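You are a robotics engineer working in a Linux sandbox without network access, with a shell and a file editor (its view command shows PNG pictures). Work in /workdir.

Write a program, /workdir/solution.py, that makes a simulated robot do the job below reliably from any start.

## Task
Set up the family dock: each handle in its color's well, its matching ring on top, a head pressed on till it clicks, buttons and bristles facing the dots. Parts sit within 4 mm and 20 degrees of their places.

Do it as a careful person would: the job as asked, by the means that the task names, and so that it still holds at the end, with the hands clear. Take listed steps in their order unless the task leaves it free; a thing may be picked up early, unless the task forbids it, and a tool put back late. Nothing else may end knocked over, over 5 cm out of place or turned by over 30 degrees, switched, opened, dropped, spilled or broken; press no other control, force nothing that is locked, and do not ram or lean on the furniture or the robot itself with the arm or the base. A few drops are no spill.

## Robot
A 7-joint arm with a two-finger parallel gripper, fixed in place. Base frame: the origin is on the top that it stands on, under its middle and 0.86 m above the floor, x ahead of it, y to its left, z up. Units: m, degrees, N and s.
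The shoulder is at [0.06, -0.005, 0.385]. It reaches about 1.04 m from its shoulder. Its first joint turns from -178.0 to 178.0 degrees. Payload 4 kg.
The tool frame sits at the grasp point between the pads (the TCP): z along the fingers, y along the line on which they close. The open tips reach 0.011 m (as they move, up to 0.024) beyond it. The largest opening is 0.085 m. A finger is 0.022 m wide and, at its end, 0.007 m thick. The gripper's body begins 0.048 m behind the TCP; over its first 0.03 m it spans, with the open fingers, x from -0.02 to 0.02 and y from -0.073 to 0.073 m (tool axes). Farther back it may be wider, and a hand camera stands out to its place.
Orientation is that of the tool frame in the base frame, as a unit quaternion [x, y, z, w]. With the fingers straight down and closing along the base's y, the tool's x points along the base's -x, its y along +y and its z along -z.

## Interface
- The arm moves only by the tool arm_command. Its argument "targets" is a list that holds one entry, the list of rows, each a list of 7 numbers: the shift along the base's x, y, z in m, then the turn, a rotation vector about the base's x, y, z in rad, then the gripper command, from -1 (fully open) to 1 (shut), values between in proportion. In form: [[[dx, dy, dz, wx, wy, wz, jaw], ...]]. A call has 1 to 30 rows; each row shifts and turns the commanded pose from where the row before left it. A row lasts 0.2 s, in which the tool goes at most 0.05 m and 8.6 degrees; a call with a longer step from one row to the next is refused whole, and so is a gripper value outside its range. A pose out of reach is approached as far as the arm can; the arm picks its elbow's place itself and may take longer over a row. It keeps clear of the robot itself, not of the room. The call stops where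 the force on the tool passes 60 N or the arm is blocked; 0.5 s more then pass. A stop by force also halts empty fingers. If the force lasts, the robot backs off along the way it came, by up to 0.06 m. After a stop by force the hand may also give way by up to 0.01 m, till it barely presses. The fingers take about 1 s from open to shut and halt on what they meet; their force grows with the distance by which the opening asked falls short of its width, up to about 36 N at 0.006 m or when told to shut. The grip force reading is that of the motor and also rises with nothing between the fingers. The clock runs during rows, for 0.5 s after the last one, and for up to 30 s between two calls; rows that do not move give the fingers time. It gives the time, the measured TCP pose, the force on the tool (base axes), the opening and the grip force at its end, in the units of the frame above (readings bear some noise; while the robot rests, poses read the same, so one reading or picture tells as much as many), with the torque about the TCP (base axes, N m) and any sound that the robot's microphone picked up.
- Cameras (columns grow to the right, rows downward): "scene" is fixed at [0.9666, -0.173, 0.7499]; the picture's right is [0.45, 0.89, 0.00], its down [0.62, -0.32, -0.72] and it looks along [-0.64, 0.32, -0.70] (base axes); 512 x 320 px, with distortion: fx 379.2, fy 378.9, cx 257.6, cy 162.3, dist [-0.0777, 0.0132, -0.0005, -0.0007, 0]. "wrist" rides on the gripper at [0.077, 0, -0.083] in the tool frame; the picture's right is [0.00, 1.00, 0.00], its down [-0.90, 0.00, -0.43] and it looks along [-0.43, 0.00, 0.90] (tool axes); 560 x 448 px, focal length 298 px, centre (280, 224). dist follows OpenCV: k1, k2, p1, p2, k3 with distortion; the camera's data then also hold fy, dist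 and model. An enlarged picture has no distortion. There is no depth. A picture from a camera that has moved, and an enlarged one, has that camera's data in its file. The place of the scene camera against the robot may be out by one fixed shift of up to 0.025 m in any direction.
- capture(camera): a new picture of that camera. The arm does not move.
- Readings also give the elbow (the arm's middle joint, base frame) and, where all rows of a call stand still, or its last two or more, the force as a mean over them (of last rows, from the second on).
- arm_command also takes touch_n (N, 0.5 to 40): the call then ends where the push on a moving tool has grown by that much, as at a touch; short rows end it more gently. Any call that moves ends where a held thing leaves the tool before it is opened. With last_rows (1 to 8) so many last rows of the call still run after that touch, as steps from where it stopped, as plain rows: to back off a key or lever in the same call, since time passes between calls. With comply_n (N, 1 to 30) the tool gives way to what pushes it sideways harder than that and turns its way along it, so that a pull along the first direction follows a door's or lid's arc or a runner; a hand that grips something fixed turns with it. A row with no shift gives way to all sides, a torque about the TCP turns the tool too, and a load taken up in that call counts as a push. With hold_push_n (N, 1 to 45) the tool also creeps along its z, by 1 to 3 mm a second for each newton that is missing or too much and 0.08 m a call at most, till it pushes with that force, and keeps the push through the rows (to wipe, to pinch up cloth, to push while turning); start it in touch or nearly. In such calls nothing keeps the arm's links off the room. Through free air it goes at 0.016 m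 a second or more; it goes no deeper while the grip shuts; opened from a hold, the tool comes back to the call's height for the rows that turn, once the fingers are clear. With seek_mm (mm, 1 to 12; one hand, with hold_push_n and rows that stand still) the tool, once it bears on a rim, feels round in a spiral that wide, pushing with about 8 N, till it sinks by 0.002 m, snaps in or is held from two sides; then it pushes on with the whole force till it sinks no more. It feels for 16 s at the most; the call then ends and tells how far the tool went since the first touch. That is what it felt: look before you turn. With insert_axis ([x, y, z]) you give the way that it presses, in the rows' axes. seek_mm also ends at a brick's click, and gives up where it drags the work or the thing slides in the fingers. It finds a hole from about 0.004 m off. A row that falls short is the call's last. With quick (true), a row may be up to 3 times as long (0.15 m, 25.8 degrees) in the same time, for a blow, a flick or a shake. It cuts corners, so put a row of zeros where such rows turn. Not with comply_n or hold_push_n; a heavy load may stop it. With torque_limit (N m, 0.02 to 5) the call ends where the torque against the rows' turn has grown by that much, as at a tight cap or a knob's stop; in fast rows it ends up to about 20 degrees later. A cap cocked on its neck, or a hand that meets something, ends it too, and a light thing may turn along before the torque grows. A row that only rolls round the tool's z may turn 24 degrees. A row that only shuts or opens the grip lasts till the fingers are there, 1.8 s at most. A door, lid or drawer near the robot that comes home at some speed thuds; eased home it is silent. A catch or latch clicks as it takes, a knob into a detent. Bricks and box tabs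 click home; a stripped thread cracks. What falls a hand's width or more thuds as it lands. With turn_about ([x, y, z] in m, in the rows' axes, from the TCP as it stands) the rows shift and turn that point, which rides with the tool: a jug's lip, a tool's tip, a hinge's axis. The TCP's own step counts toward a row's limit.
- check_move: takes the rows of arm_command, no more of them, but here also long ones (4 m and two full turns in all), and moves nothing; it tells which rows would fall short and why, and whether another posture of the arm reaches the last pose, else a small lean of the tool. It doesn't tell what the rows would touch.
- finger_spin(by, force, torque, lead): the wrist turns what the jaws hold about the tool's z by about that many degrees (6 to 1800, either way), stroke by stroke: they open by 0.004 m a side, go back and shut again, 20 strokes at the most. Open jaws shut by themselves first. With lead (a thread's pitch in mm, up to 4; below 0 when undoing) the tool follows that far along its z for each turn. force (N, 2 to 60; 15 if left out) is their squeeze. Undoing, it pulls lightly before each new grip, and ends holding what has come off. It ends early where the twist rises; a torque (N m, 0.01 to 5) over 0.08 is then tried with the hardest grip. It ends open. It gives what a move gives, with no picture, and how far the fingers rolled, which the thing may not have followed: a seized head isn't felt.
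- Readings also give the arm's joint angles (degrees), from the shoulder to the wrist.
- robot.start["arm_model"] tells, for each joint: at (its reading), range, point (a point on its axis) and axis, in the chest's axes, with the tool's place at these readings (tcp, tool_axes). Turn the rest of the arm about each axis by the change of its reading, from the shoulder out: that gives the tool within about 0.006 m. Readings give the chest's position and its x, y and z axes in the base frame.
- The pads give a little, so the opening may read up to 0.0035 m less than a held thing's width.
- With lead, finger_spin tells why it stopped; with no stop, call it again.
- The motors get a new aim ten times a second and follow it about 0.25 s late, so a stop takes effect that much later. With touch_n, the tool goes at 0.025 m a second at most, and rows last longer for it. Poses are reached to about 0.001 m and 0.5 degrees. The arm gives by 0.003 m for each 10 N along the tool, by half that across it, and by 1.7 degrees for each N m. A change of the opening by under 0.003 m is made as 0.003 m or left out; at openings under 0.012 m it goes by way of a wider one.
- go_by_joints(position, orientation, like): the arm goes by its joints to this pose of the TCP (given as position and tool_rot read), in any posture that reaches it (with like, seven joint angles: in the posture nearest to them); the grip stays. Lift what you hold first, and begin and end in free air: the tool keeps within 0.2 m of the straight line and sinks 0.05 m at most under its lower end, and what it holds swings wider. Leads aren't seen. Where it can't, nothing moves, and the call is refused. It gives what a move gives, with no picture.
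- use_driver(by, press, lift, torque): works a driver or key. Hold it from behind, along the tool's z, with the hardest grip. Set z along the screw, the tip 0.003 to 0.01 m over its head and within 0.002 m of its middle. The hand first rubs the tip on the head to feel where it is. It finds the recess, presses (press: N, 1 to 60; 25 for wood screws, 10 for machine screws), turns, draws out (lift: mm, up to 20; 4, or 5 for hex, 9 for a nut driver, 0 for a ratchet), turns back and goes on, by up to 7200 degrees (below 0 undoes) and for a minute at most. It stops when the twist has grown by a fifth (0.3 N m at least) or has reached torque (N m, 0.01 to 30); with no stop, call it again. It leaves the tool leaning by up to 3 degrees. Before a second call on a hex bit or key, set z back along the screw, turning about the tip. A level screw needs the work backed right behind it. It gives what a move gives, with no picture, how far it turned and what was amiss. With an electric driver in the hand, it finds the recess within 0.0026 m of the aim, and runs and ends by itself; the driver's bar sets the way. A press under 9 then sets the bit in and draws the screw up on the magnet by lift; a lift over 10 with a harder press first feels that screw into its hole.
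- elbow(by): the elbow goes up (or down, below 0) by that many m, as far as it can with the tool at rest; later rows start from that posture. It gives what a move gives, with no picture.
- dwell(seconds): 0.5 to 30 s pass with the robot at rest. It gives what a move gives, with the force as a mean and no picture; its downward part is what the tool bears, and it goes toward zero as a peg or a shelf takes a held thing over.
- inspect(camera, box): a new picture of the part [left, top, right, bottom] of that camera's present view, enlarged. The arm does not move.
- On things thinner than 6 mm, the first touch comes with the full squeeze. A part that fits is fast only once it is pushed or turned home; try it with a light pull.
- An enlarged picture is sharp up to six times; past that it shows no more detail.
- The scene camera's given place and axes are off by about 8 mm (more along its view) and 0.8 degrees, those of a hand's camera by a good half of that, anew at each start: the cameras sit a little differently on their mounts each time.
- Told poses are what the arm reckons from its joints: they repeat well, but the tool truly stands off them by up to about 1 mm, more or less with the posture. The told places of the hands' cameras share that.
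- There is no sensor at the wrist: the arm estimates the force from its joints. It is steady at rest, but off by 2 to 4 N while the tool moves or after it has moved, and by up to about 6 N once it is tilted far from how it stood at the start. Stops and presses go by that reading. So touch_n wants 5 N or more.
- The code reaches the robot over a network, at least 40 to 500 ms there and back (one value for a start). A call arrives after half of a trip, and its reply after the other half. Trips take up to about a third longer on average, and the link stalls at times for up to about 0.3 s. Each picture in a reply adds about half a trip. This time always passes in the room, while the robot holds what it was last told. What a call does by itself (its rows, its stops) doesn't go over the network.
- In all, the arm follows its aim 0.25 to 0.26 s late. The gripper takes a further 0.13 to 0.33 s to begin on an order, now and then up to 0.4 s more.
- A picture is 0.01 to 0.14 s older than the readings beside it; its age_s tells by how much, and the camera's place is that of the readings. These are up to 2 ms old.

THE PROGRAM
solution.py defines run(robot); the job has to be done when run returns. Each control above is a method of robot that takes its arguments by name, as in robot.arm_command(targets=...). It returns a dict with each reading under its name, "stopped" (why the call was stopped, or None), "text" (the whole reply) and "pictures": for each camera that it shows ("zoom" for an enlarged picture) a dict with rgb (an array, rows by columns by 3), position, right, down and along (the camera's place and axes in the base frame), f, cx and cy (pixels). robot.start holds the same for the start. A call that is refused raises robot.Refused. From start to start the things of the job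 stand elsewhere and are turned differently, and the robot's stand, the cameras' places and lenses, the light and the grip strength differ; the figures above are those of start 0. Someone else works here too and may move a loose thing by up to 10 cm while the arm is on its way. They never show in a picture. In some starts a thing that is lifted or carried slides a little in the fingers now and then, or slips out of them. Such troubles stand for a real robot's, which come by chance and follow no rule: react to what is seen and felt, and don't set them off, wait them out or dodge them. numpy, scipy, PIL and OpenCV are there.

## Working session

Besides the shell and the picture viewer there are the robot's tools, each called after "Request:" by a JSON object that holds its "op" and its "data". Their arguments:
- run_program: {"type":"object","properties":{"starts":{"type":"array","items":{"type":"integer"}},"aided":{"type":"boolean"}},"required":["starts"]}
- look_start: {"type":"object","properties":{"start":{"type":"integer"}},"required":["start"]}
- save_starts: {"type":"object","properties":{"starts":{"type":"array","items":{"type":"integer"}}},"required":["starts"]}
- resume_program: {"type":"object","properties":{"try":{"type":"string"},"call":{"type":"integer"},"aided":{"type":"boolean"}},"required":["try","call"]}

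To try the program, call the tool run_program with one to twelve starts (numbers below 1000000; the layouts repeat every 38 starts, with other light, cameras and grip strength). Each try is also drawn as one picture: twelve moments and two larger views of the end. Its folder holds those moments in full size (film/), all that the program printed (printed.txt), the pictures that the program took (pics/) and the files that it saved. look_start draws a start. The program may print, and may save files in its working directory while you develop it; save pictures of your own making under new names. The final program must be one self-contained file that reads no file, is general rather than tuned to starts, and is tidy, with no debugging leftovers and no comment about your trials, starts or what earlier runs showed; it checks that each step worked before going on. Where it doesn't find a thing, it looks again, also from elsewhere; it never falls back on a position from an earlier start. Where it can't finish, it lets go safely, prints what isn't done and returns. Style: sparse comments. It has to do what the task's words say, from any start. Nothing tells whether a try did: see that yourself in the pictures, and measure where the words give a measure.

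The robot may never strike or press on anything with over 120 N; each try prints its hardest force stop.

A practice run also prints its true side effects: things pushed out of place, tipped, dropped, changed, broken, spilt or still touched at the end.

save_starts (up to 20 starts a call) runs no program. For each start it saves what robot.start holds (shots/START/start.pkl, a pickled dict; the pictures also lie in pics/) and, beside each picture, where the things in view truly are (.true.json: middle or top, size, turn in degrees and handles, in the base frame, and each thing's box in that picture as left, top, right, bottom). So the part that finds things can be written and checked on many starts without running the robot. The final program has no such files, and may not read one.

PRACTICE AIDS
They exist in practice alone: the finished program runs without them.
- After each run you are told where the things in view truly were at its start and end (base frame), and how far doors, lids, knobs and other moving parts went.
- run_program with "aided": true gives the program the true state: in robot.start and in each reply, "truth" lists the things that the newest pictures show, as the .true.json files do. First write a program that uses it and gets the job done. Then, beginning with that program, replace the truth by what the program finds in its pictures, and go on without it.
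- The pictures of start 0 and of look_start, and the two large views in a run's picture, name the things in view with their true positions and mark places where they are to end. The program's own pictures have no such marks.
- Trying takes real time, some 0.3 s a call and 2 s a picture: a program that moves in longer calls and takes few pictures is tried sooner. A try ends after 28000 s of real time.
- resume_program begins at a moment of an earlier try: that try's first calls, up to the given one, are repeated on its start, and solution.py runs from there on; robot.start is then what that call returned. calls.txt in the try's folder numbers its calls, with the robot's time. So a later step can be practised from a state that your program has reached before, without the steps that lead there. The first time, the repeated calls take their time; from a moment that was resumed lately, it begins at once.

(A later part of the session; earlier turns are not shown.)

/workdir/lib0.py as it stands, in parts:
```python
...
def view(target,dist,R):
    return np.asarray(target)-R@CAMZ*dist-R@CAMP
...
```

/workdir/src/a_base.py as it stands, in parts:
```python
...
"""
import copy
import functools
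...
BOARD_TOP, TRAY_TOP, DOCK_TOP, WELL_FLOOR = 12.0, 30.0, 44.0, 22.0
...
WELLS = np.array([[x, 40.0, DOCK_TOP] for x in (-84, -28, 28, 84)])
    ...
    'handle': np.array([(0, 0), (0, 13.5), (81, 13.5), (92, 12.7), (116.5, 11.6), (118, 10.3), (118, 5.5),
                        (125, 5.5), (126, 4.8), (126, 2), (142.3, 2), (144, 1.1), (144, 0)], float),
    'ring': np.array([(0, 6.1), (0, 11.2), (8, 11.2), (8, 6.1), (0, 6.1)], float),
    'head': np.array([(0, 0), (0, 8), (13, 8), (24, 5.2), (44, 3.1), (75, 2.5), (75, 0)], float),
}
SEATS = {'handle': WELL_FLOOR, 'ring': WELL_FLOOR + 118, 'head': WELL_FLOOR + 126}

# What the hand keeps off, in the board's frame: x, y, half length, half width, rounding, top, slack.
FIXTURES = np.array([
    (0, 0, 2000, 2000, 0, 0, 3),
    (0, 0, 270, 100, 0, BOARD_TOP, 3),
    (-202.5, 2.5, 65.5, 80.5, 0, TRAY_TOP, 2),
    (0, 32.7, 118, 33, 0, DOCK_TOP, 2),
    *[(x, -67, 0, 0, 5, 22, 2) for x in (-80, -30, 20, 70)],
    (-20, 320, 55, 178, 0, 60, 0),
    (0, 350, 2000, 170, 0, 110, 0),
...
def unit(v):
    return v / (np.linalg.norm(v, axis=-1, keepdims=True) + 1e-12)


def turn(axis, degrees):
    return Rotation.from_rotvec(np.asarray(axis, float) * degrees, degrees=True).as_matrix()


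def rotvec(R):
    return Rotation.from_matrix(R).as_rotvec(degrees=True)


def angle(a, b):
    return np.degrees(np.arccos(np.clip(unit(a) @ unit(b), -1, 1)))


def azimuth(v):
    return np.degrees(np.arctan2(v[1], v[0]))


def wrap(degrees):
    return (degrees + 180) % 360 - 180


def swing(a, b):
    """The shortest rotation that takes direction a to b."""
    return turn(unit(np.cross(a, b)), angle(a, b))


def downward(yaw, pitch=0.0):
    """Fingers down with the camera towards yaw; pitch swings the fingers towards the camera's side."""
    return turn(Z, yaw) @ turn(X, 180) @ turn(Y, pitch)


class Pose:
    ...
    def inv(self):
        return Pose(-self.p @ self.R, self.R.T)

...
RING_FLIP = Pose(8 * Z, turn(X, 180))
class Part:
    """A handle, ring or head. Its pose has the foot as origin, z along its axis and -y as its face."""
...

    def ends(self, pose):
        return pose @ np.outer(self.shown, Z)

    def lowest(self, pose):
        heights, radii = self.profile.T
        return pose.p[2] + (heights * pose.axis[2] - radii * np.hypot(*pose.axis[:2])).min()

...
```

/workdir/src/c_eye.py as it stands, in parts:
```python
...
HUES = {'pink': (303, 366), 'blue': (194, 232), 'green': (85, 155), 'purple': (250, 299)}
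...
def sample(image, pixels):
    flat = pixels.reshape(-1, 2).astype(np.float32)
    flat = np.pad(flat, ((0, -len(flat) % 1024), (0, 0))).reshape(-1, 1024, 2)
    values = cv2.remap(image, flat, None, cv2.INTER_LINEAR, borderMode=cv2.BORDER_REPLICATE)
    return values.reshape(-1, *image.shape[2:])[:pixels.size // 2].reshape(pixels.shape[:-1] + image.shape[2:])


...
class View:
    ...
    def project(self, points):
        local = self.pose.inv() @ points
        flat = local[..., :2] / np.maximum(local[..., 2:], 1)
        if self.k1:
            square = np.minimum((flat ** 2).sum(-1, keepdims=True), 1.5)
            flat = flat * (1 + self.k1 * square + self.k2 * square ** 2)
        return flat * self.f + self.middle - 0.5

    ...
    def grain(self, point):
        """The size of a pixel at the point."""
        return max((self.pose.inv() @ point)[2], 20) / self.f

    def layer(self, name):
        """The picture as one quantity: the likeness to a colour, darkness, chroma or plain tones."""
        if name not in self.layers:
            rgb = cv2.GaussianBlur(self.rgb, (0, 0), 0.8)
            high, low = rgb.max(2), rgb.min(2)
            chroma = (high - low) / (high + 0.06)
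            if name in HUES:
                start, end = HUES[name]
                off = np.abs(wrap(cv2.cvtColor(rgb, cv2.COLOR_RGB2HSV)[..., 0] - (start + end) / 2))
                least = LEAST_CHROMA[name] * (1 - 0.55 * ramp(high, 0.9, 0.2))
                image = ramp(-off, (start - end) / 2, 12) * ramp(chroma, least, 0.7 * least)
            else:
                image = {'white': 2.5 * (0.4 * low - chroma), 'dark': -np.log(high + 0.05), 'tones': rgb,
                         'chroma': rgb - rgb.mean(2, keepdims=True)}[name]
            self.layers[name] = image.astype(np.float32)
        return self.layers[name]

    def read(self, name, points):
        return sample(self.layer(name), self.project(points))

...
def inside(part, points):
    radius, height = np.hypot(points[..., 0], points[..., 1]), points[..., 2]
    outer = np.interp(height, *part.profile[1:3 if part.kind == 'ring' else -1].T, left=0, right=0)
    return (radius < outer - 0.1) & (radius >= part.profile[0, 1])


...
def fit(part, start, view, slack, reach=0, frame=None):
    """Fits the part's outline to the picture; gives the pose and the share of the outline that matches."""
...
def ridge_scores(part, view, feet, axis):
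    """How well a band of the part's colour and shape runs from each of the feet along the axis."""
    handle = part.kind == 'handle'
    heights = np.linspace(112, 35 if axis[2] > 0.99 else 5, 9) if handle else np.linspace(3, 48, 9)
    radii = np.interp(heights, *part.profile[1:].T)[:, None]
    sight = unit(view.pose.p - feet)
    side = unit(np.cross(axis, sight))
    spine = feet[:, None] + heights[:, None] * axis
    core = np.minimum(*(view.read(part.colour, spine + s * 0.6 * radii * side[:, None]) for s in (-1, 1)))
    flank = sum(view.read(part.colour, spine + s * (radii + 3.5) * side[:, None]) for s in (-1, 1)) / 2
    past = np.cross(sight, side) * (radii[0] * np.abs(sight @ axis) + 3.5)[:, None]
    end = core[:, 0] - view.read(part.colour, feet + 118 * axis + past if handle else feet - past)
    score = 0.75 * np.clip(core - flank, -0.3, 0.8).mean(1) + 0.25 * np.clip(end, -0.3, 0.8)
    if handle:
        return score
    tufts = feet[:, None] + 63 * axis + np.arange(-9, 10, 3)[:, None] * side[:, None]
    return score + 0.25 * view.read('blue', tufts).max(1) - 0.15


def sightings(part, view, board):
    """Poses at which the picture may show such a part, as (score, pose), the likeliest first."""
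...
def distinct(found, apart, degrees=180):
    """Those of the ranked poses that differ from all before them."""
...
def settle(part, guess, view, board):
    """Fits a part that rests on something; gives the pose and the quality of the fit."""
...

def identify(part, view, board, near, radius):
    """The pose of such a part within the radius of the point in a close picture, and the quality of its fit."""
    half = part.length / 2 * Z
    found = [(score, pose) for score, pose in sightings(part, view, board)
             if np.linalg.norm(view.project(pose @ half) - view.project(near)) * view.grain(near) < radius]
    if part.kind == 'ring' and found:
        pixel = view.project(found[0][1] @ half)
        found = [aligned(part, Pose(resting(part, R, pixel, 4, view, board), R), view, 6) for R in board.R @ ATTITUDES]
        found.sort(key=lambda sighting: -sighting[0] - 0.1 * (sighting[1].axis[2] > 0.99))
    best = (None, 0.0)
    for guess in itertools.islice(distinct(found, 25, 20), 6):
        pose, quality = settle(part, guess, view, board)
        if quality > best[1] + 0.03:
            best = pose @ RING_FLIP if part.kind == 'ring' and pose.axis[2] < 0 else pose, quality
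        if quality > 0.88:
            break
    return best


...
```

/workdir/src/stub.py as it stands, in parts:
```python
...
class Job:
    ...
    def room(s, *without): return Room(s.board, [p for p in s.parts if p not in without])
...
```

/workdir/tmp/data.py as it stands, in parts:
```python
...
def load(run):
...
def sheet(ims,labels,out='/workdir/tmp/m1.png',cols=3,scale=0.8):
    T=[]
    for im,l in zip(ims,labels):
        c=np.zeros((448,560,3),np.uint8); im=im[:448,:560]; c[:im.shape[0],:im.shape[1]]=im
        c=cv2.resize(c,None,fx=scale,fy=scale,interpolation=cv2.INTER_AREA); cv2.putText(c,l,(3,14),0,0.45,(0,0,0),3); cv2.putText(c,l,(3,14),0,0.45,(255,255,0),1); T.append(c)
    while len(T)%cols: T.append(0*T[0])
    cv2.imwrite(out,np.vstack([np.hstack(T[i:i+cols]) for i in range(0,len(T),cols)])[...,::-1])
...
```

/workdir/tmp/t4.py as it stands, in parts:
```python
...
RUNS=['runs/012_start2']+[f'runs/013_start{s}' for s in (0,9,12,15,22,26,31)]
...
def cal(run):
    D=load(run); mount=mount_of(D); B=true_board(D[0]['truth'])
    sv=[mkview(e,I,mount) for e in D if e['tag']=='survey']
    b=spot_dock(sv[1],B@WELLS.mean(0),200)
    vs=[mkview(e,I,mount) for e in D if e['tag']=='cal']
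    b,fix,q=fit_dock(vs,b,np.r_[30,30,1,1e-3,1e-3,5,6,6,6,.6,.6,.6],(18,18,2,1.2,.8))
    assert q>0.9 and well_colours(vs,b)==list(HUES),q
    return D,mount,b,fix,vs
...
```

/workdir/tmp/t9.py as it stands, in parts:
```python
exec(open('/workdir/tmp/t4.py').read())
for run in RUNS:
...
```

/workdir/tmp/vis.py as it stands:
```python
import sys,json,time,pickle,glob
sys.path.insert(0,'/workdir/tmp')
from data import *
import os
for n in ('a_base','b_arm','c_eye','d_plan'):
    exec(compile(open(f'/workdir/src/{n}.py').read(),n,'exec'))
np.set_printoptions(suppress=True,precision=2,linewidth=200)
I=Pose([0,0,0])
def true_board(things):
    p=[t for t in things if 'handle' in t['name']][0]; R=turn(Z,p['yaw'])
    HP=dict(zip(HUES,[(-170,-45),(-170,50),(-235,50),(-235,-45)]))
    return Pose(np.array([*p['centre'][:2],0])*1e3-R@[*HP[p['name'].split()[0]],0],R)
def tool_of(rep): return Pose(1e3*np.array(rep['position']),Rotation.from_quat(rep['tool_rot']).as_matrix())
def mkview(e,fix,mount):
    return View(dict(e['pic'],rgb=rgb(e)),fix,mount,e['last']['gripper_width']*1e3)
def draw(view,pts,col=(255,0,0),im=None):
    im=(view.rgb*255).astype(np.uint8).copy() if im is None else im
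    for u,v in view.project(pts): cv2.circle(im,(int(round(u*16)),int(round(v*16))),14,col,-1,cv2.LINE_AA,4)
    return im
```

```bash
cd /workdir && python3 - <<'E'
import re
p='src/a_base.py'; s=open(p).read()
a=s.index("    (-20, 320, 55, 178, 0, 60, 0),"); b=s.index("], float)\n\n\nclass Trouble")
s=s[:a]+"""    (-390, 200, 101, 120, 0, 20, 0),
    (-390, 250, 101, 120, 0, 93, 0),
    (-180, 250, 71, 50, 0, 52, 0),
    (-20, 205, 60, 65, 0, 64, 0),
    (16, 241, 0, 0, 14, 88, 0),
    (160, 220, 60, 80, 0, 43, 0),
    (152, 228, 0, 0, 53, 150, 0),
    (455, 240, 50, 60, 0, 300, 0),
    (490, -35, 0, 0, 43, 90, 0),
    (0, 700, 2000, 460, 0, 2000, 0),
"""+s[b:]
s=s.replace("], float)\n\n\nclass Trouble","""], float)
# The robot's own plate and post, as boxes in the base frame.
STAND = np.array([[(-90, -130, -50), (130, 217, 105)], [(-95, 130, -50), (-15, 210, 2000)]])


class Trouble""")
s=s.replace("""    def ends(self, pose):""","""    def radius_at(self, height):
        return np.interp(height, *self.profile[1:3 if self.kind == 'ring' else -1].T, left=0, right=0)

    def ends(self, pose):""")
open(p,'w').write(s)

p='src/c_eye.py'; s=open(p).read()
s=s.replace("""    radius, height = np.hypot(points[..., 0], points[..., 1]), points[..., 2]
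    outer = np.interp(height, *part.profile[1:3 if part.kind == 'ring' else -1].T, left=0, right=0)
    return (radius < outer - 0.1) & (radius >= part.profile[0, 1])""","""    radius = np.hypot(points[..., 0], points[..., 1])
    return (radius < part.radius_at(points[..., 2]) - 0.1) & (radius >= part.profile[0, 1])""")
s=s.replace("radii = np.interp(heights, *part.profile[1:].T)[:, None]","radii = part.radius_at(heights)[:, None]")
s=s.replace("""    for guess in itertools.islice(distinct(found, 25, 20), 6):
        pose, quality = settle(part, guess, view, board)""","""    for start in [guess, *itertools.islice(distinct(found, 25, 20), 6)]:
        pose, quality = settle(part, start, view, board)""")
s=s.replace('''def identify(part, view, board, near, radius):
    """The pose of such a part within the radius of the point in a close picture, and the quality of its fit."""
    half = part.length / 2 * Z
    found = [(score, pose) for score, pose in sightings(part, view, board)
             if np.linalg.norm(view.project(pose @ half) - view.project(near)) * view.grain(near) < radius]''','''def identify(part, guess, view, board):
    """The pose of such a part near the guess in a close picture, and the quality of its fit."""
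    half = part.length / 2 * Z
    found = [sighting for sighting in sightings(part, view, board)
             if view.apart(sighting[1] @ half, guess @ half) < 20 + part.length / 4]''')
s=s.replace('''    def layer(self, name):''','''    def apart(self, a, b):
        """How far two points lie apart across the line of sight."""
        return np.linalg.norm(self.project(a) - self.project(b)) * self.grain(b)

    def layer(self, name):''')
open(p,'w').write(s)
E
cat > src/b_arm.py <<'E'
# ---------------------------------------------------------------- the arm

SHOULDER = np.array([60.0, 0.0, 385.0])
UPPER_ARM, FOREARM, WRIST_TO_TCP = 420.8, 314.3, 309.5
HAND_BODY = np.array([(-20, -14, -95, 20, 14, -62), (-38, -25, -140, 38, 25, -82), (-27, -45, -140, 27, 45, -82),
                      (-56, -18, -128, -30, 18, -82), (62, -15, -124, 106, 15, -80), (36, -15, -132, 62, 15, -108),
                      (36, -52, -178, 82, 52, -126), (-46, -46, -370, 46, 46, -140)]).reshape(-1, 2, 3)


def tip_reach(opening):
    return np.sqrt(57.5 ** 2 - (opening / 2 - 5.5) ** 2) - 33


def finger_boxes(opening):
    """Both fingers as boxes (low corner, high corner) in the tool's frame."""
    w, e = opening / 2, tip_reach(opening)
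    one = np.array([(-11, w, e - 38, 11, w + 7.5, e), (-11.5, w + 3, e - 40, 11.5, w + 13, e - 8),
                    (-14.5, w, e - 52, 14.5, w + 33, e - 34), (-20, w, -50, 20, w + 20, e - 38),
                    (-10, w, -50, 10, w + 42, e - 50), (-20, 12, -95, 20, 73, -50)]).reshape(-1, 2, 3)
    return np.sort(np.concatenate([one, one * [1, -1, 1]]), axis=1)


@functools.cache
def hand_points(opening, shut):
    """Points on the open hand, as far forward as its fingers get in shutting."""
    points = []
    for low, high in [*finger_boxes(opening), *HAND_BODY]:
        step = 7 if high[2] > -60 else 12 if high[2] > -135 else 30
        grid = np.array(list(itertools.product(*[np.linspace(a, b, int((b - a) / step) + 2)
                                                 for a, b in zip(low, high)])))
        rim = (np.isclose(grid, low) | np.isclose(grid, high)).sum(1) >= 2
        points.append(grid[rim | np.isclose(grid[:, 2], high[2])])
    return np.vstack(points) + (tip_reach(shut) - tip_reach(opening)) * Z


def wrist_of(pose):
    return pose.p - WRIST_TO_TCP * pose.axis - SHOULDER


def spin_of(pose):
    """The hand's turn from camera-outward; the last joint ends near 180."""
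    return wrap(azimuth(swing(pose.axis, -Z) @ pose.R[:, 0]) - azimuth(wrist_of(pose)))


def posture(pose):
    """The span from shoulder to wrist and the wrist's twist, bend and roll, with the elbow up."""
    wrist = wrist_of(pose)
    span, hinge = np.linalg.norm(wrist), unit(np.cross(Z, wrist))
    dip = np.degrees(np.arccos(np.clip((span ** 2 + FOREARM ** 2 - UPPER_ARM ** 2) / (2 * span * FOREARM), -1, 1)))
    forearm = unit(turn(hinge, dip) @ wrist)
    R = np.array([np.cross(hinge, forearm), hinge, forearm]) @ pose.R
    side = np.copysign(1, R[0, 2])
    return span, -azimuth(side * R[:, 2]), side * angle(R[:, 2], Z), azimuth(side * R[2])


def strain(pose):
    """Grows as the arm nears its limits; infinite past them."""
    span, twist, bend, roll = posture(pose)
    roomy = 275 < span <= 722 and np.hypot(*wrist_of(pose)[:2]) > 170
    if not roomy or abs(bend) > 106 or max(abs(roll), abs(spin_of(pose))) > 152:
        return np.inf
    return max(0, 300 - span) / 5 + max(0, abs(twist) - 45) / 10


def within_reach(pose):
    """The pose, drawn in towards the base if the arm is too short for it."""
    while np.hypot(*wrist_of(pose)[:2]) > 200:
        span, _, bend, _ = posture(pose)
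        if span <= 722 and bend <= 106:
            break
        pose = pose + -4 * unit(wrist_of(pose) * [1, 1, 0])
    return pose


def between(a, b, t):
    return Pose(a.p + (b.p - a.p) * t, turn(rotvec(b.R @ a.R.T), t) @ a.R)


def degrees_apart(a, b):
    return np.linalg.norm(rotvec(b.R @ a.R.T))


def line(a, b, step=40.0):
    n = int(max(np.linalg.norm(b.p - a.p) / step, degrees_apart(a, b) / 8)) + 1
    return [between(a, b, t) for t in np.arange(1, n + 1) / n]


def sweep(a, b, roll):
    """A way from a to b that goes round the base and never turns the wrist through its end."""
    def split(pose, near):
        out = pose.p - SHOULDER
        around = azimuth(out)
        spin = near + wrap(spin_of(pose) - near) + wrap(azimuth(wrist_of(pose)) - around)
        return np.r_[around, np.hypot(*out[:2]), pose.p[2], spin, turn(Z, -around) @ rotvec(swing(-Z, pose.axis))]

    def join(q):
        R = turn(Z, q[0])
        return Pose(SHOULDER * [1, 1, 0] + R @ [q[1], 0, q[2]], R @ turn(q[4:], 1) @ downward(q[3]))

    q = split(a, roll)
    d = split(b, 0) - q
    length = np.linalg.norm([np.radians(d[0]) * max(q[1], q[1] + d[1]), d[1], d[2]])
    n = int(max(length / 40, (abs(d[0] + d[3]) + np.linalg.norm(d[4:])) / 7.5, abs(d[0]) / 6)) + 1
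    return [join(q + d * t) for t in np.arange(1, n + 1) / n]


class Arm:
    """Moves the arm. `pose` is the measured pose of the tool and `aim` the commanded one."""

    def __init__(self, robot):
        self.robot = robot
        self._read(robot.start)
        self.aim, self.opening, self.heard = self.pose, self.width, ''

    def _read(self, reply):
        self.pose = Pose(1e3 * np.array(reply['position']), Rotation.from_quat(reply['tool_rot']).as_matrix())
        self.width = 1e3 * reply['gripper_width']
        self.force = np.array(reply['wrist_force'])
        self.joints = np.array(reply['joint angles'])

    def _rows(self, path):
        jaw = float(np.clip(1 - 2 * self.opening / 85.3, -1, 1))
        return [[*((b.p - a.p) / 1e3).tolist(), *np.radians(rotvec(b.R @ a.R.T)).tolist(), jaw]
                for a, b in zip([self.aim] + path, path)]

    def follow(self, path, **options):
        """Runs through the poses; gives why it stopped short, or None."""
        self.heard = ''
        for i in range(0, len(path), 30):
            piece = path[i:i + 30]
            reply = self.robot.arm_command(targets=[self._rows(piece)], **options)
            self._read(reply)
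            self.heard += str(reply.get('heard', ''))
            stop = reply['stopped'] or next((key for key in reply if 'as far as the arm can' in key), None)
            if stop:
                way = unit(piece[-1].p - self.aim.p)
                self.aim = self.aim + way * (way @ (self.pose.p - self.aim.p)) if TOUCH in stop else self.pose
                return stop
            self.aim = piece[-1]
        return None

    def move(self, goal, step=40.0):
        stop = self.follow(line(self.aim, goal, step) + [goal])
        if stop:
            raise Trouble(f'the arm was stopped ({stop})')

    def lower(self, height, touch=10):
        """Goes straight down to the height or till it touches; gives how far above that it ended."""
        stop = self.follow(line(self.aim, self.aim + (height - self.aim.p[2]) * Z, 5), touch_n=touch)
        if stop and TOUCH not in stop:
            raise Trouble(f'the arm was stopped ({stop})')
        return self.pose.p[2] - height

    def rise(self, by):
        """Goes up by so much, as straight as the arm's length allows."""
        path = [within_reach(pose) for pose in line(self.aim, self.aim + by * Z, 16)]
        stop = self.follow(path + path[-1:])
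        if stop:
            raise Trouble(f'the arm was stopped ({stop})')

    def grip(self, opening):
        self.opening = opening
        self.follow([self.aim])

    def can_follow(self, path):
        coarse = path[::-(len(path) // 30 + 1)][::-1]
        return 'would fall short' not in self.robot.check_move(targets=[self._rows(coarse)])

    def unwind(self, pose):
        """Goes to the pose by the joints, elbow up."""
        like = [azimuth(wrist_of(pose)), 45, 0, 70, *posture(pose)[1:]]
        self._read(self.robot.go_by_joints(position=(pose.p / 1e3).tolist(), like=[float(q) for q in like],
                                           orientation=Rotation.from_matrix(pose.R).as_quat().tolist()))
        self.aim = self.pose

    def travel(self, goal, level):
        """Rises to the level, crosses over and comes down to the goal."""
        up, over = (within_reach(pose + max(level - pose.p[2], 0) * Z) for pose in (self.aim, goal))
        path = line(self.aim, up) + [up] + sweep(up, over, self.joints[6]) + [over] + line(over, goal) + [goal]
        if not self.can_follow(path):
            self.move(within_reach(up + 50 * Z))
            self.unwind(within_reach(over + 50 * Z))
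            path = line(self.aim, over) + line(over, goal) + [goal]
        stop = self.follow(path)
        miss = np.linalg.norm(self.pose.p - self.aim.p)
        self.aim = between(self.aim, self.pose, 1 if miss > 2 else 0.3)
        if stop or miss > 6:
            raise Trouble(f'the arm did not arrive ({stop})')


E
sed -i 's/^UPPER_ARM, FOREARM, WRIST_TO_TCP = .*/&\nTOUCH = '"'"'changed by as much as was asked'"'"'/' src/b_arm.py
cat > src/d_plan.py <<'E'
# ---------------------------------------------------------------- planning grasps

CLEARANCES = {'handle': 16.0, 'ring': 10.0, 'head': 15.0}
MARGINS, CRAMP_COSTS = (3.5, 5.0, 7.0, 10.0), (np.inf, 16.0, 8.0, 3.0)
MAP_LOW, MAP_SIZE = np.array([-600, -450]), np.array([1200, 750])

Grasp = collections.namedtuple('Grasp', 'cost tool opening width')


def posts_of(part, board):
    """Upright posts that cover the part, as rows like those of FIXTURES."""
    pose = board.inv() @ part.pose
    if part.kind == 'ring':
        x, y, z = pose @ (4 * Z)
        return [(x, y, 0, 0, 11, z + (4 if part.tilt < 15 else 11), 2)]
    spots = ([(0, 0, h, 13.5) for h in range(10, 111, 10)] + [(0, 0, 125, 6), (0, 0, 140, 4)] if part.kind == 'handle'
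             else [(0, 0, 8, 8), (0, 0, 22, 7), (0, 0, 36, 5), (0, -4.5, 56, 9), (0, -4.5, 68, 9)])
    return [(*(pose @ spot[:3])[:2], 0, 0, spot[3], (pose @ spot[:3])[2] + spot[3] * 0.8, 0) for spot in spots]


def raise_posts(maps, posts):
    """Enters the posts, grown by each of the margins, in the height maps."""
    for x, y, half_x, half_y, rounding, top, slack in posts:
        extent = np.array([half_x, half_y]) + rounding + MARGINS[-1]
        low, high = (np.clip([x, y] + s * extent - MAP_LOW + (s > 0), 0, MAP_SIZE).astype(int) for s in (-1, 1))
        dx = np.maximum(np.abs(np.arange(low[0], high[0]) + MAP_LOW[0] - x) - half_x, 0)
        dy = np.maximum(np.abs(np.arange(low[1], high[1]) + MAP_LOW[1] - y) - half_y, 0)
        side = np.maximum(np.hypot(dx[:, None], dy) - rounding, 0)
        for heights, margin in zip(maps[:, low[0]:high[0], low[1]:high[1]], MARGINS):
            gap = margin - slack
            over = np.sqrt(np.maximum(gap ** 2 - side ** 2, 0)) if top > BOARD_TOP else min(gap, 1.2)
            np.maximum(heights, np.where(side < gap, top + over, 0), out=heights)
    return maps


@functools.cache
def fixture_maps():
    return raise_posts(np.zeros((len(MARGINS), *MAP_SIZE), np.float32), FIXTURES)


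class Room:
    """Tells how near the hand comes to the fixtures and to the given parts."""

    def __init__(self, board, parts):
        self.to_board = board.inv()
        self.maps = raise_posts(fixture_maps().copy(), [post for part in parts for post in posts_of(part, board)])

    def cost(self, tool, opening, width):
        """Grows as the room gets tight or the arm strained; infinite where the hand can't be."""
        points = tool @ hand_points(opening, width)
        local = self.to_board @ points
        i, j = np.clip(np.rint(local[:, :2] - MAP_LOW).astype(int), 0, MAP_SIZE - 1).T
        hits = (local[:, 2] < self.maps[:, i, j]).any(1)
        if hits[0] or any(((points > low) & (points < high)).all(1).any() for low, high in STAND):
            return np.inf
        return (CRAMP_COSTS[hits.argmax()] if hits.any() else 0.0) + strain(tool)


def holds_of(part, lean):
    """Where the fingers may take the part: cost, height along it, depth past its axis, shift sideways, width."""
    if part.kind == 'ring':
        depths = (2.7, 1.7, 0.7, -0.3) if part.tilt < 15 else (7, 5, 3)
        return [(1.5 * (depths[0] - d) + 0.7 * abs(s), 4, d, s, 22) for d in depths for s in (0, -3, 3, -6, 6)]
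    if part.tilt < 15:
        return [(0, 113, 24, 0, 24)] if part.kind == 'handle' else [(0, 10, 4, 0, 15)]
    heights, sinks = ((57, 72, 42, 87, 27), (10, 6)) if part.kind == 'handle' else ((30, 38, 20, 8), (5, 3.5))
    return [(3 * i + 4 * j, height, (sink - 11 * np.sin(np.radians(lean))) / np.cos(np.radians(lean)), 0,
             round(2 * part.radius_at(height))) for i, height in enumerate(heights) for j, sink in enumerate(sinks)]


def grasps(part, board, like=None):
    """Ways to hold the part, the cheapest first; those turned much like the pose `like` come cheaper."""
    axis, upright, fallen = part.pose.axis, part.tilt < 15, part.tilt >= 15 and part.kind != 'ring'
    first = unit(np.cross(Z, axis)) if not upright else board.R[:, 0] if part.kind == 'ring' else part.pose.R[:, 0]
    first = unit(first - axis * (first @ axis))
    closings = [turn(axis, a) @ first for a in range(0, 360, 15)]
    if part.kind == 'ring' and part.tilt > 70:
        closings += [axis, -axis]
    pitches = (0, 15, 30, 35, 40, 45, 52) if fallen else (0, 7.5, 15, 22, 30)
    found = []
    for y, pitch in itertools.product(closings, {s * pitch for pitch in pitches for s in (-1, 1)}):
        z = turn(y, pitch) @ unit(y * y[2] - Z)
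        lean, R = angle(z, -Z), np.c_[np.cross(y, z), y, z]
        if lean > (53 if fallen else 36) or abs(y[2]) > (0.3 if fallen else 0.6):
            continue
        cost = 0.1 * lean + 20 * abs(y[2]) if fallen else 0.3 * lean
        if upright and part.kind != 'ring':
            face = -part.pose.R[:, 1]
            if abs(face @ y) > 0.75:
                continue
            cost += 2 * (1 - face @ R[:, 0])
        turned = Pose(part.pose.p, R)
        cost += 6 * sum(degrees_apart(turned, failed) < 20 for failed in part.failed_grasps)
        if like and degrees_apart(turned, like) > 20:
            cost += 6
        for extra, height, depth, shift, width in holds_of(part, lean):
            width = 8 if abs(y @ axis) > 0.9 else width
            p = part.pose @ (height * Z) + z * (depth - tip_reach(width)) + R[:, 0] * shift
            found.append(Grasp(cost + extra, Pose(p, R), width + CLEARANCES[part.kind], width))
    return sorted(found, key=lambda grasp: grasp.cost)


def top_up(part, hold):
    """The part's pose in the hand; a ring's top is the face that is towards the hand."""
    return hold @ RING_FLIP if part.kind == 'ring' and hold.axis[2] > 0 else hold


def seatings(part, seat, hold):
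    """Tool poses that put the held part in its seat, as (cost, tool pose)."""
    hold = top_up(part, hold)
    lean = angle(hold.axis, -Z)
    if lean > 25:
        return []
    turns = [(0, a) for a in range(0, 360, 15)] if part.kind == 'ring' else [(0, 0), (8, -8), (8, 8)]
    tools = [(cost, seat @ Pose([0, 0, 0], turn(Z, a)) @ hold.inv()) for cost, a in turns]
    return [(0.3 * lean + cost + 1 - tool.R[:, 0] @ seat.R @ [0.7, -0.7, 0], tool) for cost, tool in tools]


def puttings(part, spots, board, hold):
    """Tool poses that set the held part upright on one of the spots, or else lay it along the board."""
    hold = top_up(part, hold)
    off, hinge = angle(hold.axis, -Z), unit(np.cross(hold.axis, -Z))
    if part.kind == 'ring':
        ways = [(0, min(off, 38), gap) for gap in (0.5, 3, 6, 9)]
    else:
        ways = [(0, off, 0)] * (off < 62) + [(30, off - 90, 0.5)] * (off > 45)
    found = []
    for (extra, lean, gap), yaw in itertools.product(ways, range(0, 360, 30)):
        tool = Pose([0, 0, 0], board.R @ downward(yaw) @ turn(hinge, lean))
        pose = tool @ hold
        if extra and abs(pose.axis @ board.R[:, 1]) > 0.3:
            continue
        under = np.r_[(pose @ (part.length / 2 * Z))[:2], part.lowest(pose) - gap]
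        cost = extra + 0.1 * abs(lean) + gap + (1 - pose.R[:, 1] @ board.R[:, 1]) * part.faced
        found += [(cost + 2 * i, tool + (spot - under)) for i, spot in enumerate(spots)]
    return found


def best_of(options, room, grasp):
    """The cheapest of the (cost, tool pose) options with the room counted in."""
    best = (np.inf, None)
    for cost, tool in sorted(options, key=lambda option: option[0]):
        if cost >= best[0]:
            break
        cost += room.cost(tool, grasp.opening, grasp.width)
        if cost < best[0] and strain(tool + 45 * Z) < np.inf:
            best = (cost, tool)
    return best


def plan_grasp(part, board, here, there, endings, like=None):
    """The best grasp in the room `here` that allows one of endings(hold) in the room `there`."""
    best, known = Grasp(np.inf, None, 0, 0), {}
    for grasp in grasps(part, board, like):
        if grasp.cost >= best.cost:
            break
        cost = grasp.cost + here.cost(*grasp[1:])
        if cost >= best.cost or strain(grasp.tool + 30 * Z) == np.inf:
            continue
        hold = grasp.tool.inv() @ part.pose
        key = tuple(np.round([*hold.p, *(50 * hold.axis), *(50 * hold.R[:, 1] * (part.kind != 'ring'))]))
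        if key not in known:
            known[key] = best_of(endings(hold), there, grasp)[0]
        if cost + known[key] < best.cost:
            best = grasp._replace(cost=cost + known[key])
    return best


E
sed -i 's/^import copy$/import collections\nimport copy/' src/a_base.py
cat > tmp/tplan.py <<'E'
exec(open('/workdir/tmp/vis.py').read())
from functools import partial
np.set_printoptions(suppress=True,precision=1)
def layout(s):
    L={}
    for c in ('scene','wrist'):
        for t in json.load(open(f'/workdir/shots/{s}/pics/000_{c}.true.json'))['things']:
            if 'yaw' in t and t['name'] not in L: L[t['name']]=t
    B=true_board(list(L.values()))
    parts=[Part('handle',c,B@Pose([*xy,12])) for c,xy in zip(HUES,[(-170,-45),(-170,50),(-235,50),(-235,-45)])]
    parts+=[Part('head','white',B@Pose([*xy,12])) for xy in [(170,-65.5),(235,-65.5),(170,78.5),(235,78.5)]]
    for c in HUES:
        t=L.get(c+' marker ring')
        if not t: continue
        b=B.inv()@(np.array(t['centre'])*1e3); a=Z
        o=np.sign(b[1])*Y if abs(b[1])>100 else np.sign(b[0])*X
        if t['tilt'] not in (0,180): a=o*np.sin(np.radians(t['tilt']))+Z*abs(np.cos(np.radians(t['tilt'])))
        parts.append(Part('ring',c,B@Pose(b-4*a,swing(Z,a))))
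    return B,parts
def desc(B,part,g):
    if g is None or g.tool is None: return 'NONE'
    t=B.inv()@g[1]; h=g[1].inv()@part.centre
    return f"c{g[0]:.0f} yaw{azimuth(t.R[:,0]):.0f} lean{angle(t.axis,-Z):.0f} x{h[0]:.0f} w{g[3]:.0f}"
if __name__=='__main__':
  for s in map(int,sys.argv[1:]):
    B,parts=layout(s); t0=time.time()
    seat=lambda p,i: B@Pose([*WELLS[i][:2],SEATS[p.kind]])
    idx={c:i for i,c in enumerate(HUES)}
    oth=lambda p:[q for q in parts if q is not p]
    spots=B@np.array([[60,-160,0.],[0,-160,0]])
    early={p:plan_grasp(p,B,Room(B,oth(p)),Room(B,oth(p)),partial(puttings,p,spots,B)) for p in parts[8:]}
    out=[]
    for p in parts[:4]:
        r=Room(B,oth(p)); g=plan_grasp(p,B,r,r,partial(seatings,p,seat(p,idx[p.colour]))); 
        if g.cost>8: out.append(p.colour+' '+desc(B,p,g))
        p.pose=seat(p,idx[p.colour])
    if out: print(s,'handles',out)
    for p in parts[8:]:
        r=Room(B,oth(p)); r2=Room(B,[q for q in oth(p) if q is not parts[idx[p.colour]]]); g=plan_grasp(p,B,r,r2,partial(seatings,p,seat(p,idx[p.colour]))) if p.tilt<15 else None
        if g and g[0]<12: continue
        g2=plan_grasp(p,B,r,r,partial(puttings,p,spots,B))
        print(s,p,B.inv()@p.centre,round(p.tilt),'| direct',desc(B,p,g),'| late',desc(B,p,g2),'| early',desc(B,p,early[p]))
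    parts=parts[:8]; out=[]
    left=parts[4:]
    for i in (3,2,1,0):
        gs=[(plan_grasp(p,B,Room(B,oth(p)),Room(B,[q for q in oth(p) if q is not parts[i]]),partial(seatings,p,seat(p,i))),p) for p in left]
        g,p=min(gs,key=lambda t:t[0][0]); left.remove(p)
        if g.cost>8: out.append(desc(B,p,g))
        p.pose=seat(p,i)
    if out or time.time()-t0>15: print(s,'heads',out,round(time.time()-t0,1))
E
(python3 tmp/tplan.py $(seq 0 18) > tmp/o1.txt 2>&1 &); python3 tmp/tplan.py $(seq 19 37) > tmp/o2.txt 2>&1; sleep 20; cat tmp/o1.txt tmp/o2.txt
```

```text
0 handles ['purple c12 yaw45 lean8 x5 w24']
0 blue ring [-145. -107.   10.] 49 | direct NONE | late c24 yaw90 lean0 x6 w22 | early c36 yaw-90 lean8 x-6 w22
0 purple ring [ -89. -106.   11.] 53 | direct NONE | late c30 yaw90 lean8 x6 w22 | early c30 yaw90 lean8 x6 w22
1 pink ring [ -25.8 -105.8   11. ] 53 | direct NONE | late c30 yaw90 lean8 x6 w22 | early c30 yaw90 lean8 x6 w22
1 purple ring [67.6 96.4 16. ] 0 | direct c15 yaw105 lean8 x-6 w22 | late c14 yaw105 lean8 x-6 w22 | early c1 yaw90 lean0 x0 w22
1 heads ['c13 yaw45 lean15 x7 w15'] 2.1
2 handles ['purple c12 yaw45 lean8 x5 w24']
2 green ring [ 54. 111.   4.] 0 | direct c20 yaw90 lean0 x-3 w22 | late c20 yaw90 lean0 x-3 w22 | early c11 yaw-90 lean0 x3 w22
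2 purple ring [-266.  114.    4.] 0 | direct NONE | late NONE | early NONE
3 handles ['purple c8 yaw-45 lean0 x0 w24']
4 heads ['c9 yaw45 lean8 x4 w15'] 2.2
5 heads ['c13 yaw45 lean15 x7 w15'] 1.0
6 handles ['purple c8 yaw-45 lean0 x0 w24']
6 pink ring [  60. -105.   12.] 58 | direct NONE | late c27 yaw80 lean15 x6 w22 | early c27 yaw80 lean15 x6 w22
6 blue ring [287.  65.   4.] 0 | direct c24 yaw-15 lean15 x-6 w22 | late c22 yaw-15 lean15 x-6 w22 | early c22 yaw-15 lean15 x-6 w22
7 handles ['purple c8 yaw-45 lean0 x0 w24']
8 handles ['purple c8 yaw-45 lean0 x0 w24']
8 purple ring [-121.  -28.   16.] 0 | direct NONE | late NONE | early NONE
9 pink ring [-220.2 -109.3   10. ] 90 | direct NONE | late NONE | early NONE
9 blue ring [287.5   8.    4. ] 0 | direct c19 yaw-0 lean15 x-6 w22 | late c17 yaw-0 lean15 x-6 w22 | early c17 yaw-0 lean15 x-6 w22
9 heads ['c9 yaw45 lean8 x4 w15'] 3.0
10 heads ['c9 yaw45 lean8 x4 w15'] 1.5
11 green ring [-218. -106.   11.] 53 | direct NONE | late c32 yaw90 lean22 x6 w22 | early NONE
11 heads ['c9 yaw45 lean8 x4 w15'] 1.7
12 green ring [  72.5 -110.8   10. ] 90 | direct NONE | late c12 yaw90 lean0 x6 w22 | early c12 yaw90 lean0 x6 w22
12 purple ring [ 218.9 -105.8   12. ] 58 | direct NONE | late c27 yaw100 lean15 x6 w22 | early c27 yaw100 lean15 x6 w22
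12 heads ['c9 yaw45 lean8 x4 w15', 'c12 yaw45 lean8 x4 w15', 'c13 yaw45 lean15 x7 w15'] 1.8
13 handles ['purple c12 yaw45 lean8 x5 w24']
14 heads ['c9 yaw45 lean8 x4 w15'] 1.2
15 pink ring [ 65. 110.  10.] 90 | direct NONE | late c25 yaw90 lean0 x-3 w22 | early c14 yaw-90 lean0 x3 w22
15 green ring [-28.  93.  16.] 0 | direct c24 yaw90 lean15 x6 w22 | late c22 yaw90 lean15 x6 w22 | early c1 yaw90 lean0 x0 w22
15 heads ['c9 yaw45 lean8 x4 w15'] 2.4
16 handles ['purple c8 yaw-45 lean0 x0 w24']
17 green ring [-80.2 116.9   4. ] 0 | direct c18 yaw90 lean0 x3 w22 | late c19 yaw90 lean0 x3 w22 | early c10 yaw90 lean8 x0 w22
17 purple ring [-32.1 121.2   4. ] 0 | direct c12 yaw90 lean0 x6 w22 | late c13 yaw90 lean0 x6 w22 | early c12 yaw90 lean8 x3 w22
17 heads ['c13 yaw45 lean15 x7 w15'] 3.1
18 heads ['c13 yaw45 lean15 x7 w15'] 2.4
19 heads ['c13 yaw45 lean15 x7 w15'] 1.3
20 handles ['purple c8 yaw-45 lean0 x0 w24']
20 purple ring [ 77. 111.  10.] 90 | direct NONE | late c25 yaw90 lean0 x-3 w22 | early c14 yaw-90 lean0 x3 w22
21 handles ['purple c8 yaw-45 lean0 x0 w24']
21 purple ring [-151.  108.   10.] 90 | direct NONE | late c17 yaw-90 lean0 x6 w22 | early c35 yaw-90 lean15 x6 w22
22 handles ['purple c8 yaw-45 lean0 x0 w24']
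22 purple ring [-263.  106.   11.] 63 | direct NONE | late NONE | early NONE
23 handles ['purple c8 yaw-45 lean0 x0 w24']
23 pink ring [-39. 120.   4.] 0 | direct c20 yaw90 lean0 x6 w22 | late c21 yaw90 lean0 x6 w22 | early c12 yaw90 lean8 x3 w22
23 blue ring [-194.  -96.   16.] 0 | direct c14 yaw90 lean8 x3 w22 | late c13 yaw90 lean8 x3 w22 | early NONE
24 handles ['purple c8 yaw-45 lean0 x0 w24']
24 blue ring [-216.  -94.   16.] 0 | direct c16 yaw90 lean8 x6 w22 | late c15 yaw90 lean8 x6 w22 | early NONE
25 handles ['purple c8 yaw-45 lean0 x0 w24']
25 green ring [30. 95. 16.] 0 | direct c18 yaw90 lean8 x-6 w22 | late c19 yaw90 lean8 x-6 w22 | early c1 yaw90 lean0 x0 w22
26 handles ['purple c8 yaw-45 lean0 x0 w24']
26 blue ring [41. 95. 16.] 0 | direct c18 yaw90 lean8 x-6 w22 | late c19 yaw90 lean8 x-6 w22 | early c1 yaw90 lean0 x0 w22
26 green ring [-285.  -37.    4.] 0 | direct c26 yaw-0 lean15 x6 w22 | late c24 yaw-0 lean15 x6 w22 | early NONE
26 purple ring [-224. -106.   11.] 51 | direct NONE | late c31 yaw90 lean22 x6 w22 | early NONE
27 heads ['c13 yaw45 lean15 x7 w15'] 2.1
28 handles ['purple c8 yaw-45 lean0 x0 w24']
28 green ring [-204. -106.   11.] 61 | direct NONE | late c31 yaw90 lean22 x6 w22 | early NONE
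29 handles ['purple c12 yaw45 lean8 x5 w24']
29 blue ring [277. -54.  11.] 50 | direct NONE | late c23 yaw-0 lean0 x-6 w22 | early c23 yaw-0 lean0 x-6 w22
29 green ring [-34. 127.   4.] 0 | direct NONE | late NONE | early c27 yaw90 lean8 x6 w22
30 blue ring [-11.6  93.6  16. ] 0 | direct c20 yaw75 lean8 x-6 w22 | late c19 yaw75 lean8 x-6 w22 | early c1 yaw90 lean0 x0 w22
30 heads ['c9 yaw45 lean8 x4 w15'] 2.6
31 handles ['purple c8 yaw-45 lean0 x0 w24']
31 pink ring [-128.  106.   11.] 52 | direct NONE | late c30 yaw90 lean0 x-6 w22 | early c30 yaw90 lean8 x-6 w22
31 purple ring [-252. -112.    4.] 0 | direct c24 yaw90 lean22 x6 w22 | late c20 yaw90 lean22 x6 w22 | early NONE
32 handles ['purple c8 yaw-45 lean0 x0 w24']
32 pink ring [-208. -105.   12.] 58 | direct NONE | late c33 yaw-100 lean15 x-6 w22 | early c33 yaw-100 lean15 x-6 w22
32 green ring [101. 113.   4.] 0 | direct NONE | late NONE | early c9 yaw-90 lean0 x0 w22
33 handles ['purple c12 yaw45 lean8 x5 w24']
33 purple ring [ 34. 113.   4.] 0 | direct c16 yaw90 lean0 x0 w22 | late c17 yaw90 lean0 x0 w22 | early c9 yaw90 lean0 x0 w22
34 pink ring [267.7  26.4  16. ] 0 | direct c14 yaw60 lean15 x0 w22 | late c11 yaw60 lean15 x0 w22 | early c11 yaw60 lean15 x0 w22
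34 heads ['c13 yaw45 lean15 x7 w15'] 2.7
35 heads ['c13 yaw45 lean15 x7 w15'] 2.4
36 handles ['purple c8 yaw-45 lean0 x0 w24']
36 pink ring [-72. 114.   4.] 0 | direct c16 yaw90 lean0 x0 w22 | late c17 yaw90 lean0 x0 w22 | early c9 yaw90 lean0 x0 w22
37 purple ring [-48. 113.   4.] 0 | direct c16 yaw90 lean0 x0 w22 | late c17 yaw90 lean0 x0 w22 | early c9 yaw90 lean0 x0 w22
37 heads ['c9 yaw45 lean8 x4 w15'] 2.4
```

```bash
cd /workdir && cat > tmp/tp2.py <<'E'
exec(open('/workdir/tmp/tplan.py').read().split("if __name__")[0])
for s,col in ((2,'purple'),(8,'purple'),(9,'pink'),(22,'purple')):
    B,parts=layout(s); p=[q for q in parts[8:] if q.colour==col][0]
    print(s,'board',B.p,round(azimuth(B.R[:,0])),'ring base',p.centre,'radial',round(np.hypot(*(p.centre-SHOULDER)[:2])),'dir in board',round(azimuth(p.centre-SHOULDER)-azimuth(B.R[:,0])))
    for i,h in enumerate(parts[:4]): h.pose=B@Pose([*WELLS[i][:2],22])
    r=Room(B,[q for q in parts if q is not p]); n=0
    st=strain; strain=lambda t:0
    G=[(g.cost+r.cost(*g[1:]),g) for g in grasps(p,B)]; G=sorted([g for g in G if g[0]<np.inf],key=lambda g:g[0]); strain=st
    print(len(G),[(str(q),(B.inv()@q.centre).round()) for q in parts if q is not p and np.linalg.norm((q.centre-p.centre)[:2])<70])
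    seen=set()
    for c,g in G:
        k=tuple(g.tool.R.round(2).ravel())
        if k in seen: continue
        seen.add(k)
        if len(seen)<9: print('  ',round(c),desc(B,p,g),np.round(posture(g.tool)),round(spin_of(g.tool)))
E
python3 tmp/tp2.py
```

```text
2 board [430. 245.   0.] 0 ring base [164. 359.   4.] radial 374 dir in board 74
0 []
8 board [480. 245.   0.] 0 ring base [359. 217.  16.] radial 369 dir in board 36
0 []
9 board [201.4 477.    0. ] 45 ring base [123. 244.  10.] radial 252 dir in board 31
0 []
22 board [480. 245.   0.] 0 ring base [217. 351.  11.] radial 385 dir in board 66
0 []
```

```bash
cd /workdir && cat tmp/rect.py; cat > tmp/t16.py <<'E'
exec(open('/workdir/tmp/t4.py').read())
ims=[]
for run in (RUNS[0],RUNS[5]):
    D,mount,B,fix,vs=cal(run)
    e=[e for e in D if e['tag']=='survey'][0]; v=mkview(e,fix,mount)
    for h in (0,15):
        xs=np.arange(-420,-196,0.4); ys=np.arange(220,40,-0.4)
        P=np.dstack([*np.meshgrid(xs,ys),np.full((len(ys),len(xs)),h)])
        im=(sample(v.rgb,v.project(B@P))*255).astype(np.uint8).copy()
        for x in range(-400,-199,20): cv2.line(im,(int((x+420)/.4),0),(int((x+420)/.4),8),(255,0,0)); cv2.putText(im,str(x),(int((x+420)/.4)-15,30),0,.35,(255,0,0))
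        for y in range(60,220,20): cv2.line(im,(0,int((220-y)/.4)),(560,int((220-y)/.4)),(255,200,0)); cv2.putText(im,str(y),(2,int((220-y)/.4)),0,.35,(255,0,0))
        cv2.line(im,(int((420-294)/.4),0),(int((420-294)/.4),448),(0,255,0))
        ims.append(im)
    print(B.inv()@v.pose.p)
sheet(ims,['2 h0','2 h15','22 h0','22 h15'],cols=2,scale=1)
E
python3 tmp/t16.py; grep -n "purple ring" runs/012_start2/log.txt | cut -c1-200
```

```text
import sys,pickle; sys.path.insert(0,'tmp'); from data import *
from scipy.spatial.transform import Rotation as Rot
def rect(c,im,o,yaw,z,xr,yr,s=1.0,st=50):
    R=Rot.from_euler('z',yaw,degrees=True).as_matrix()
    yy,xx=np.mgrid[yr[1]:yr[0]:-1/s,xr[0]:xr[1]:1/s]
    P=np.stack([xx,yy,0*xx+z],-1)/1e3@R.T+[*o,0]
    d=(P-c['position'])@np.c_[c['right'],c['down'],c['along']]
    uv=(d[...,:2]/d[...,2:]*c['f']+[c['cx'],c['cy']]).astype(np.float32)
    out=cv2.remap(im,uv[...,0],uv[...,1],cv2.INTER_CUBIC)
    for x in range(xr[0],xr[1],st): cv2.line(out,(int((x-xr[0])*s),0),(int((x-xr[0])*s),9999),(255,0,0),1); cv2.putText(out,str(x),(int((x-xr[0])*s)+2,12),0,0.4,(0,0,255),1)
    for y in range(yr[0],yr[1],st): cv2.line(out,(0,int((yr[1]-y)*s)),(9999,int((yr[1]-y)*s)),(255,0,0),1); cv2.putText(out,str(y),(2,int((yr[1]-y)*s)-2),0,0.4,(0,0,255),1)
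    return out
log=pickle.load(open('runs/011_start0/hand.pkl','rb'))
a=[rect(log[i][4],log[i][4]['rgb'],(0,0),0,z,(-150,300),(-200,300)) for i,z in ((4,100),(5,100))]
D=[e for e in load('runs/013_start9') if e['tag']=='survey']
a.append(rect(D[0]['pic'],rgb(D[0]),(0,0),0,100,(-150,300),(-200,300)))
b=[rect(log[i][4],log[i][4]['rgb'],(0.48,0.195),0,z,xr,(-150,350)) for i,z,xr in ((5,20,(-500,-50)),(6,145,(-100,350)),(4,145,(-100,350)))]
cv2.imwrite('tmp/m1.png',np.vstack([np.hstack(a),np.hstack(b)])[...,::-1])
[-169.77  -47.75  412.57]
[-173.74  -54.22  420.11]
46:hover 176 purple ring hand [22.9 -1.3 95.9] brd [-266.  114.    4.] tilt 0 yaw 124 w 31.5 q [-10. -40.  12. -66.]
47:grasp purple ring miss [-3.5 -2.1  0.4] w 21.7 F [-4.4 -3.2  4.1] cost 30.14378221759604
48:held 185 purple ring hand [ 2.5  0.2 24.1] brd [ 79.  37. 215.] tilt 0 yaw 122 w 21.7 q [ 12. -23.  70. -56.]
51:seat purple ring [0.5 0.3 0. ] [-0.3 -2.7  1.9]
52:placed 192 purple ring hand [ 22.6  -0.8 102. ] brd [ 84.  40. 144.] tilt 0 yaw 121 w 32.3 q [ 12. -22.  71. -57.]
```

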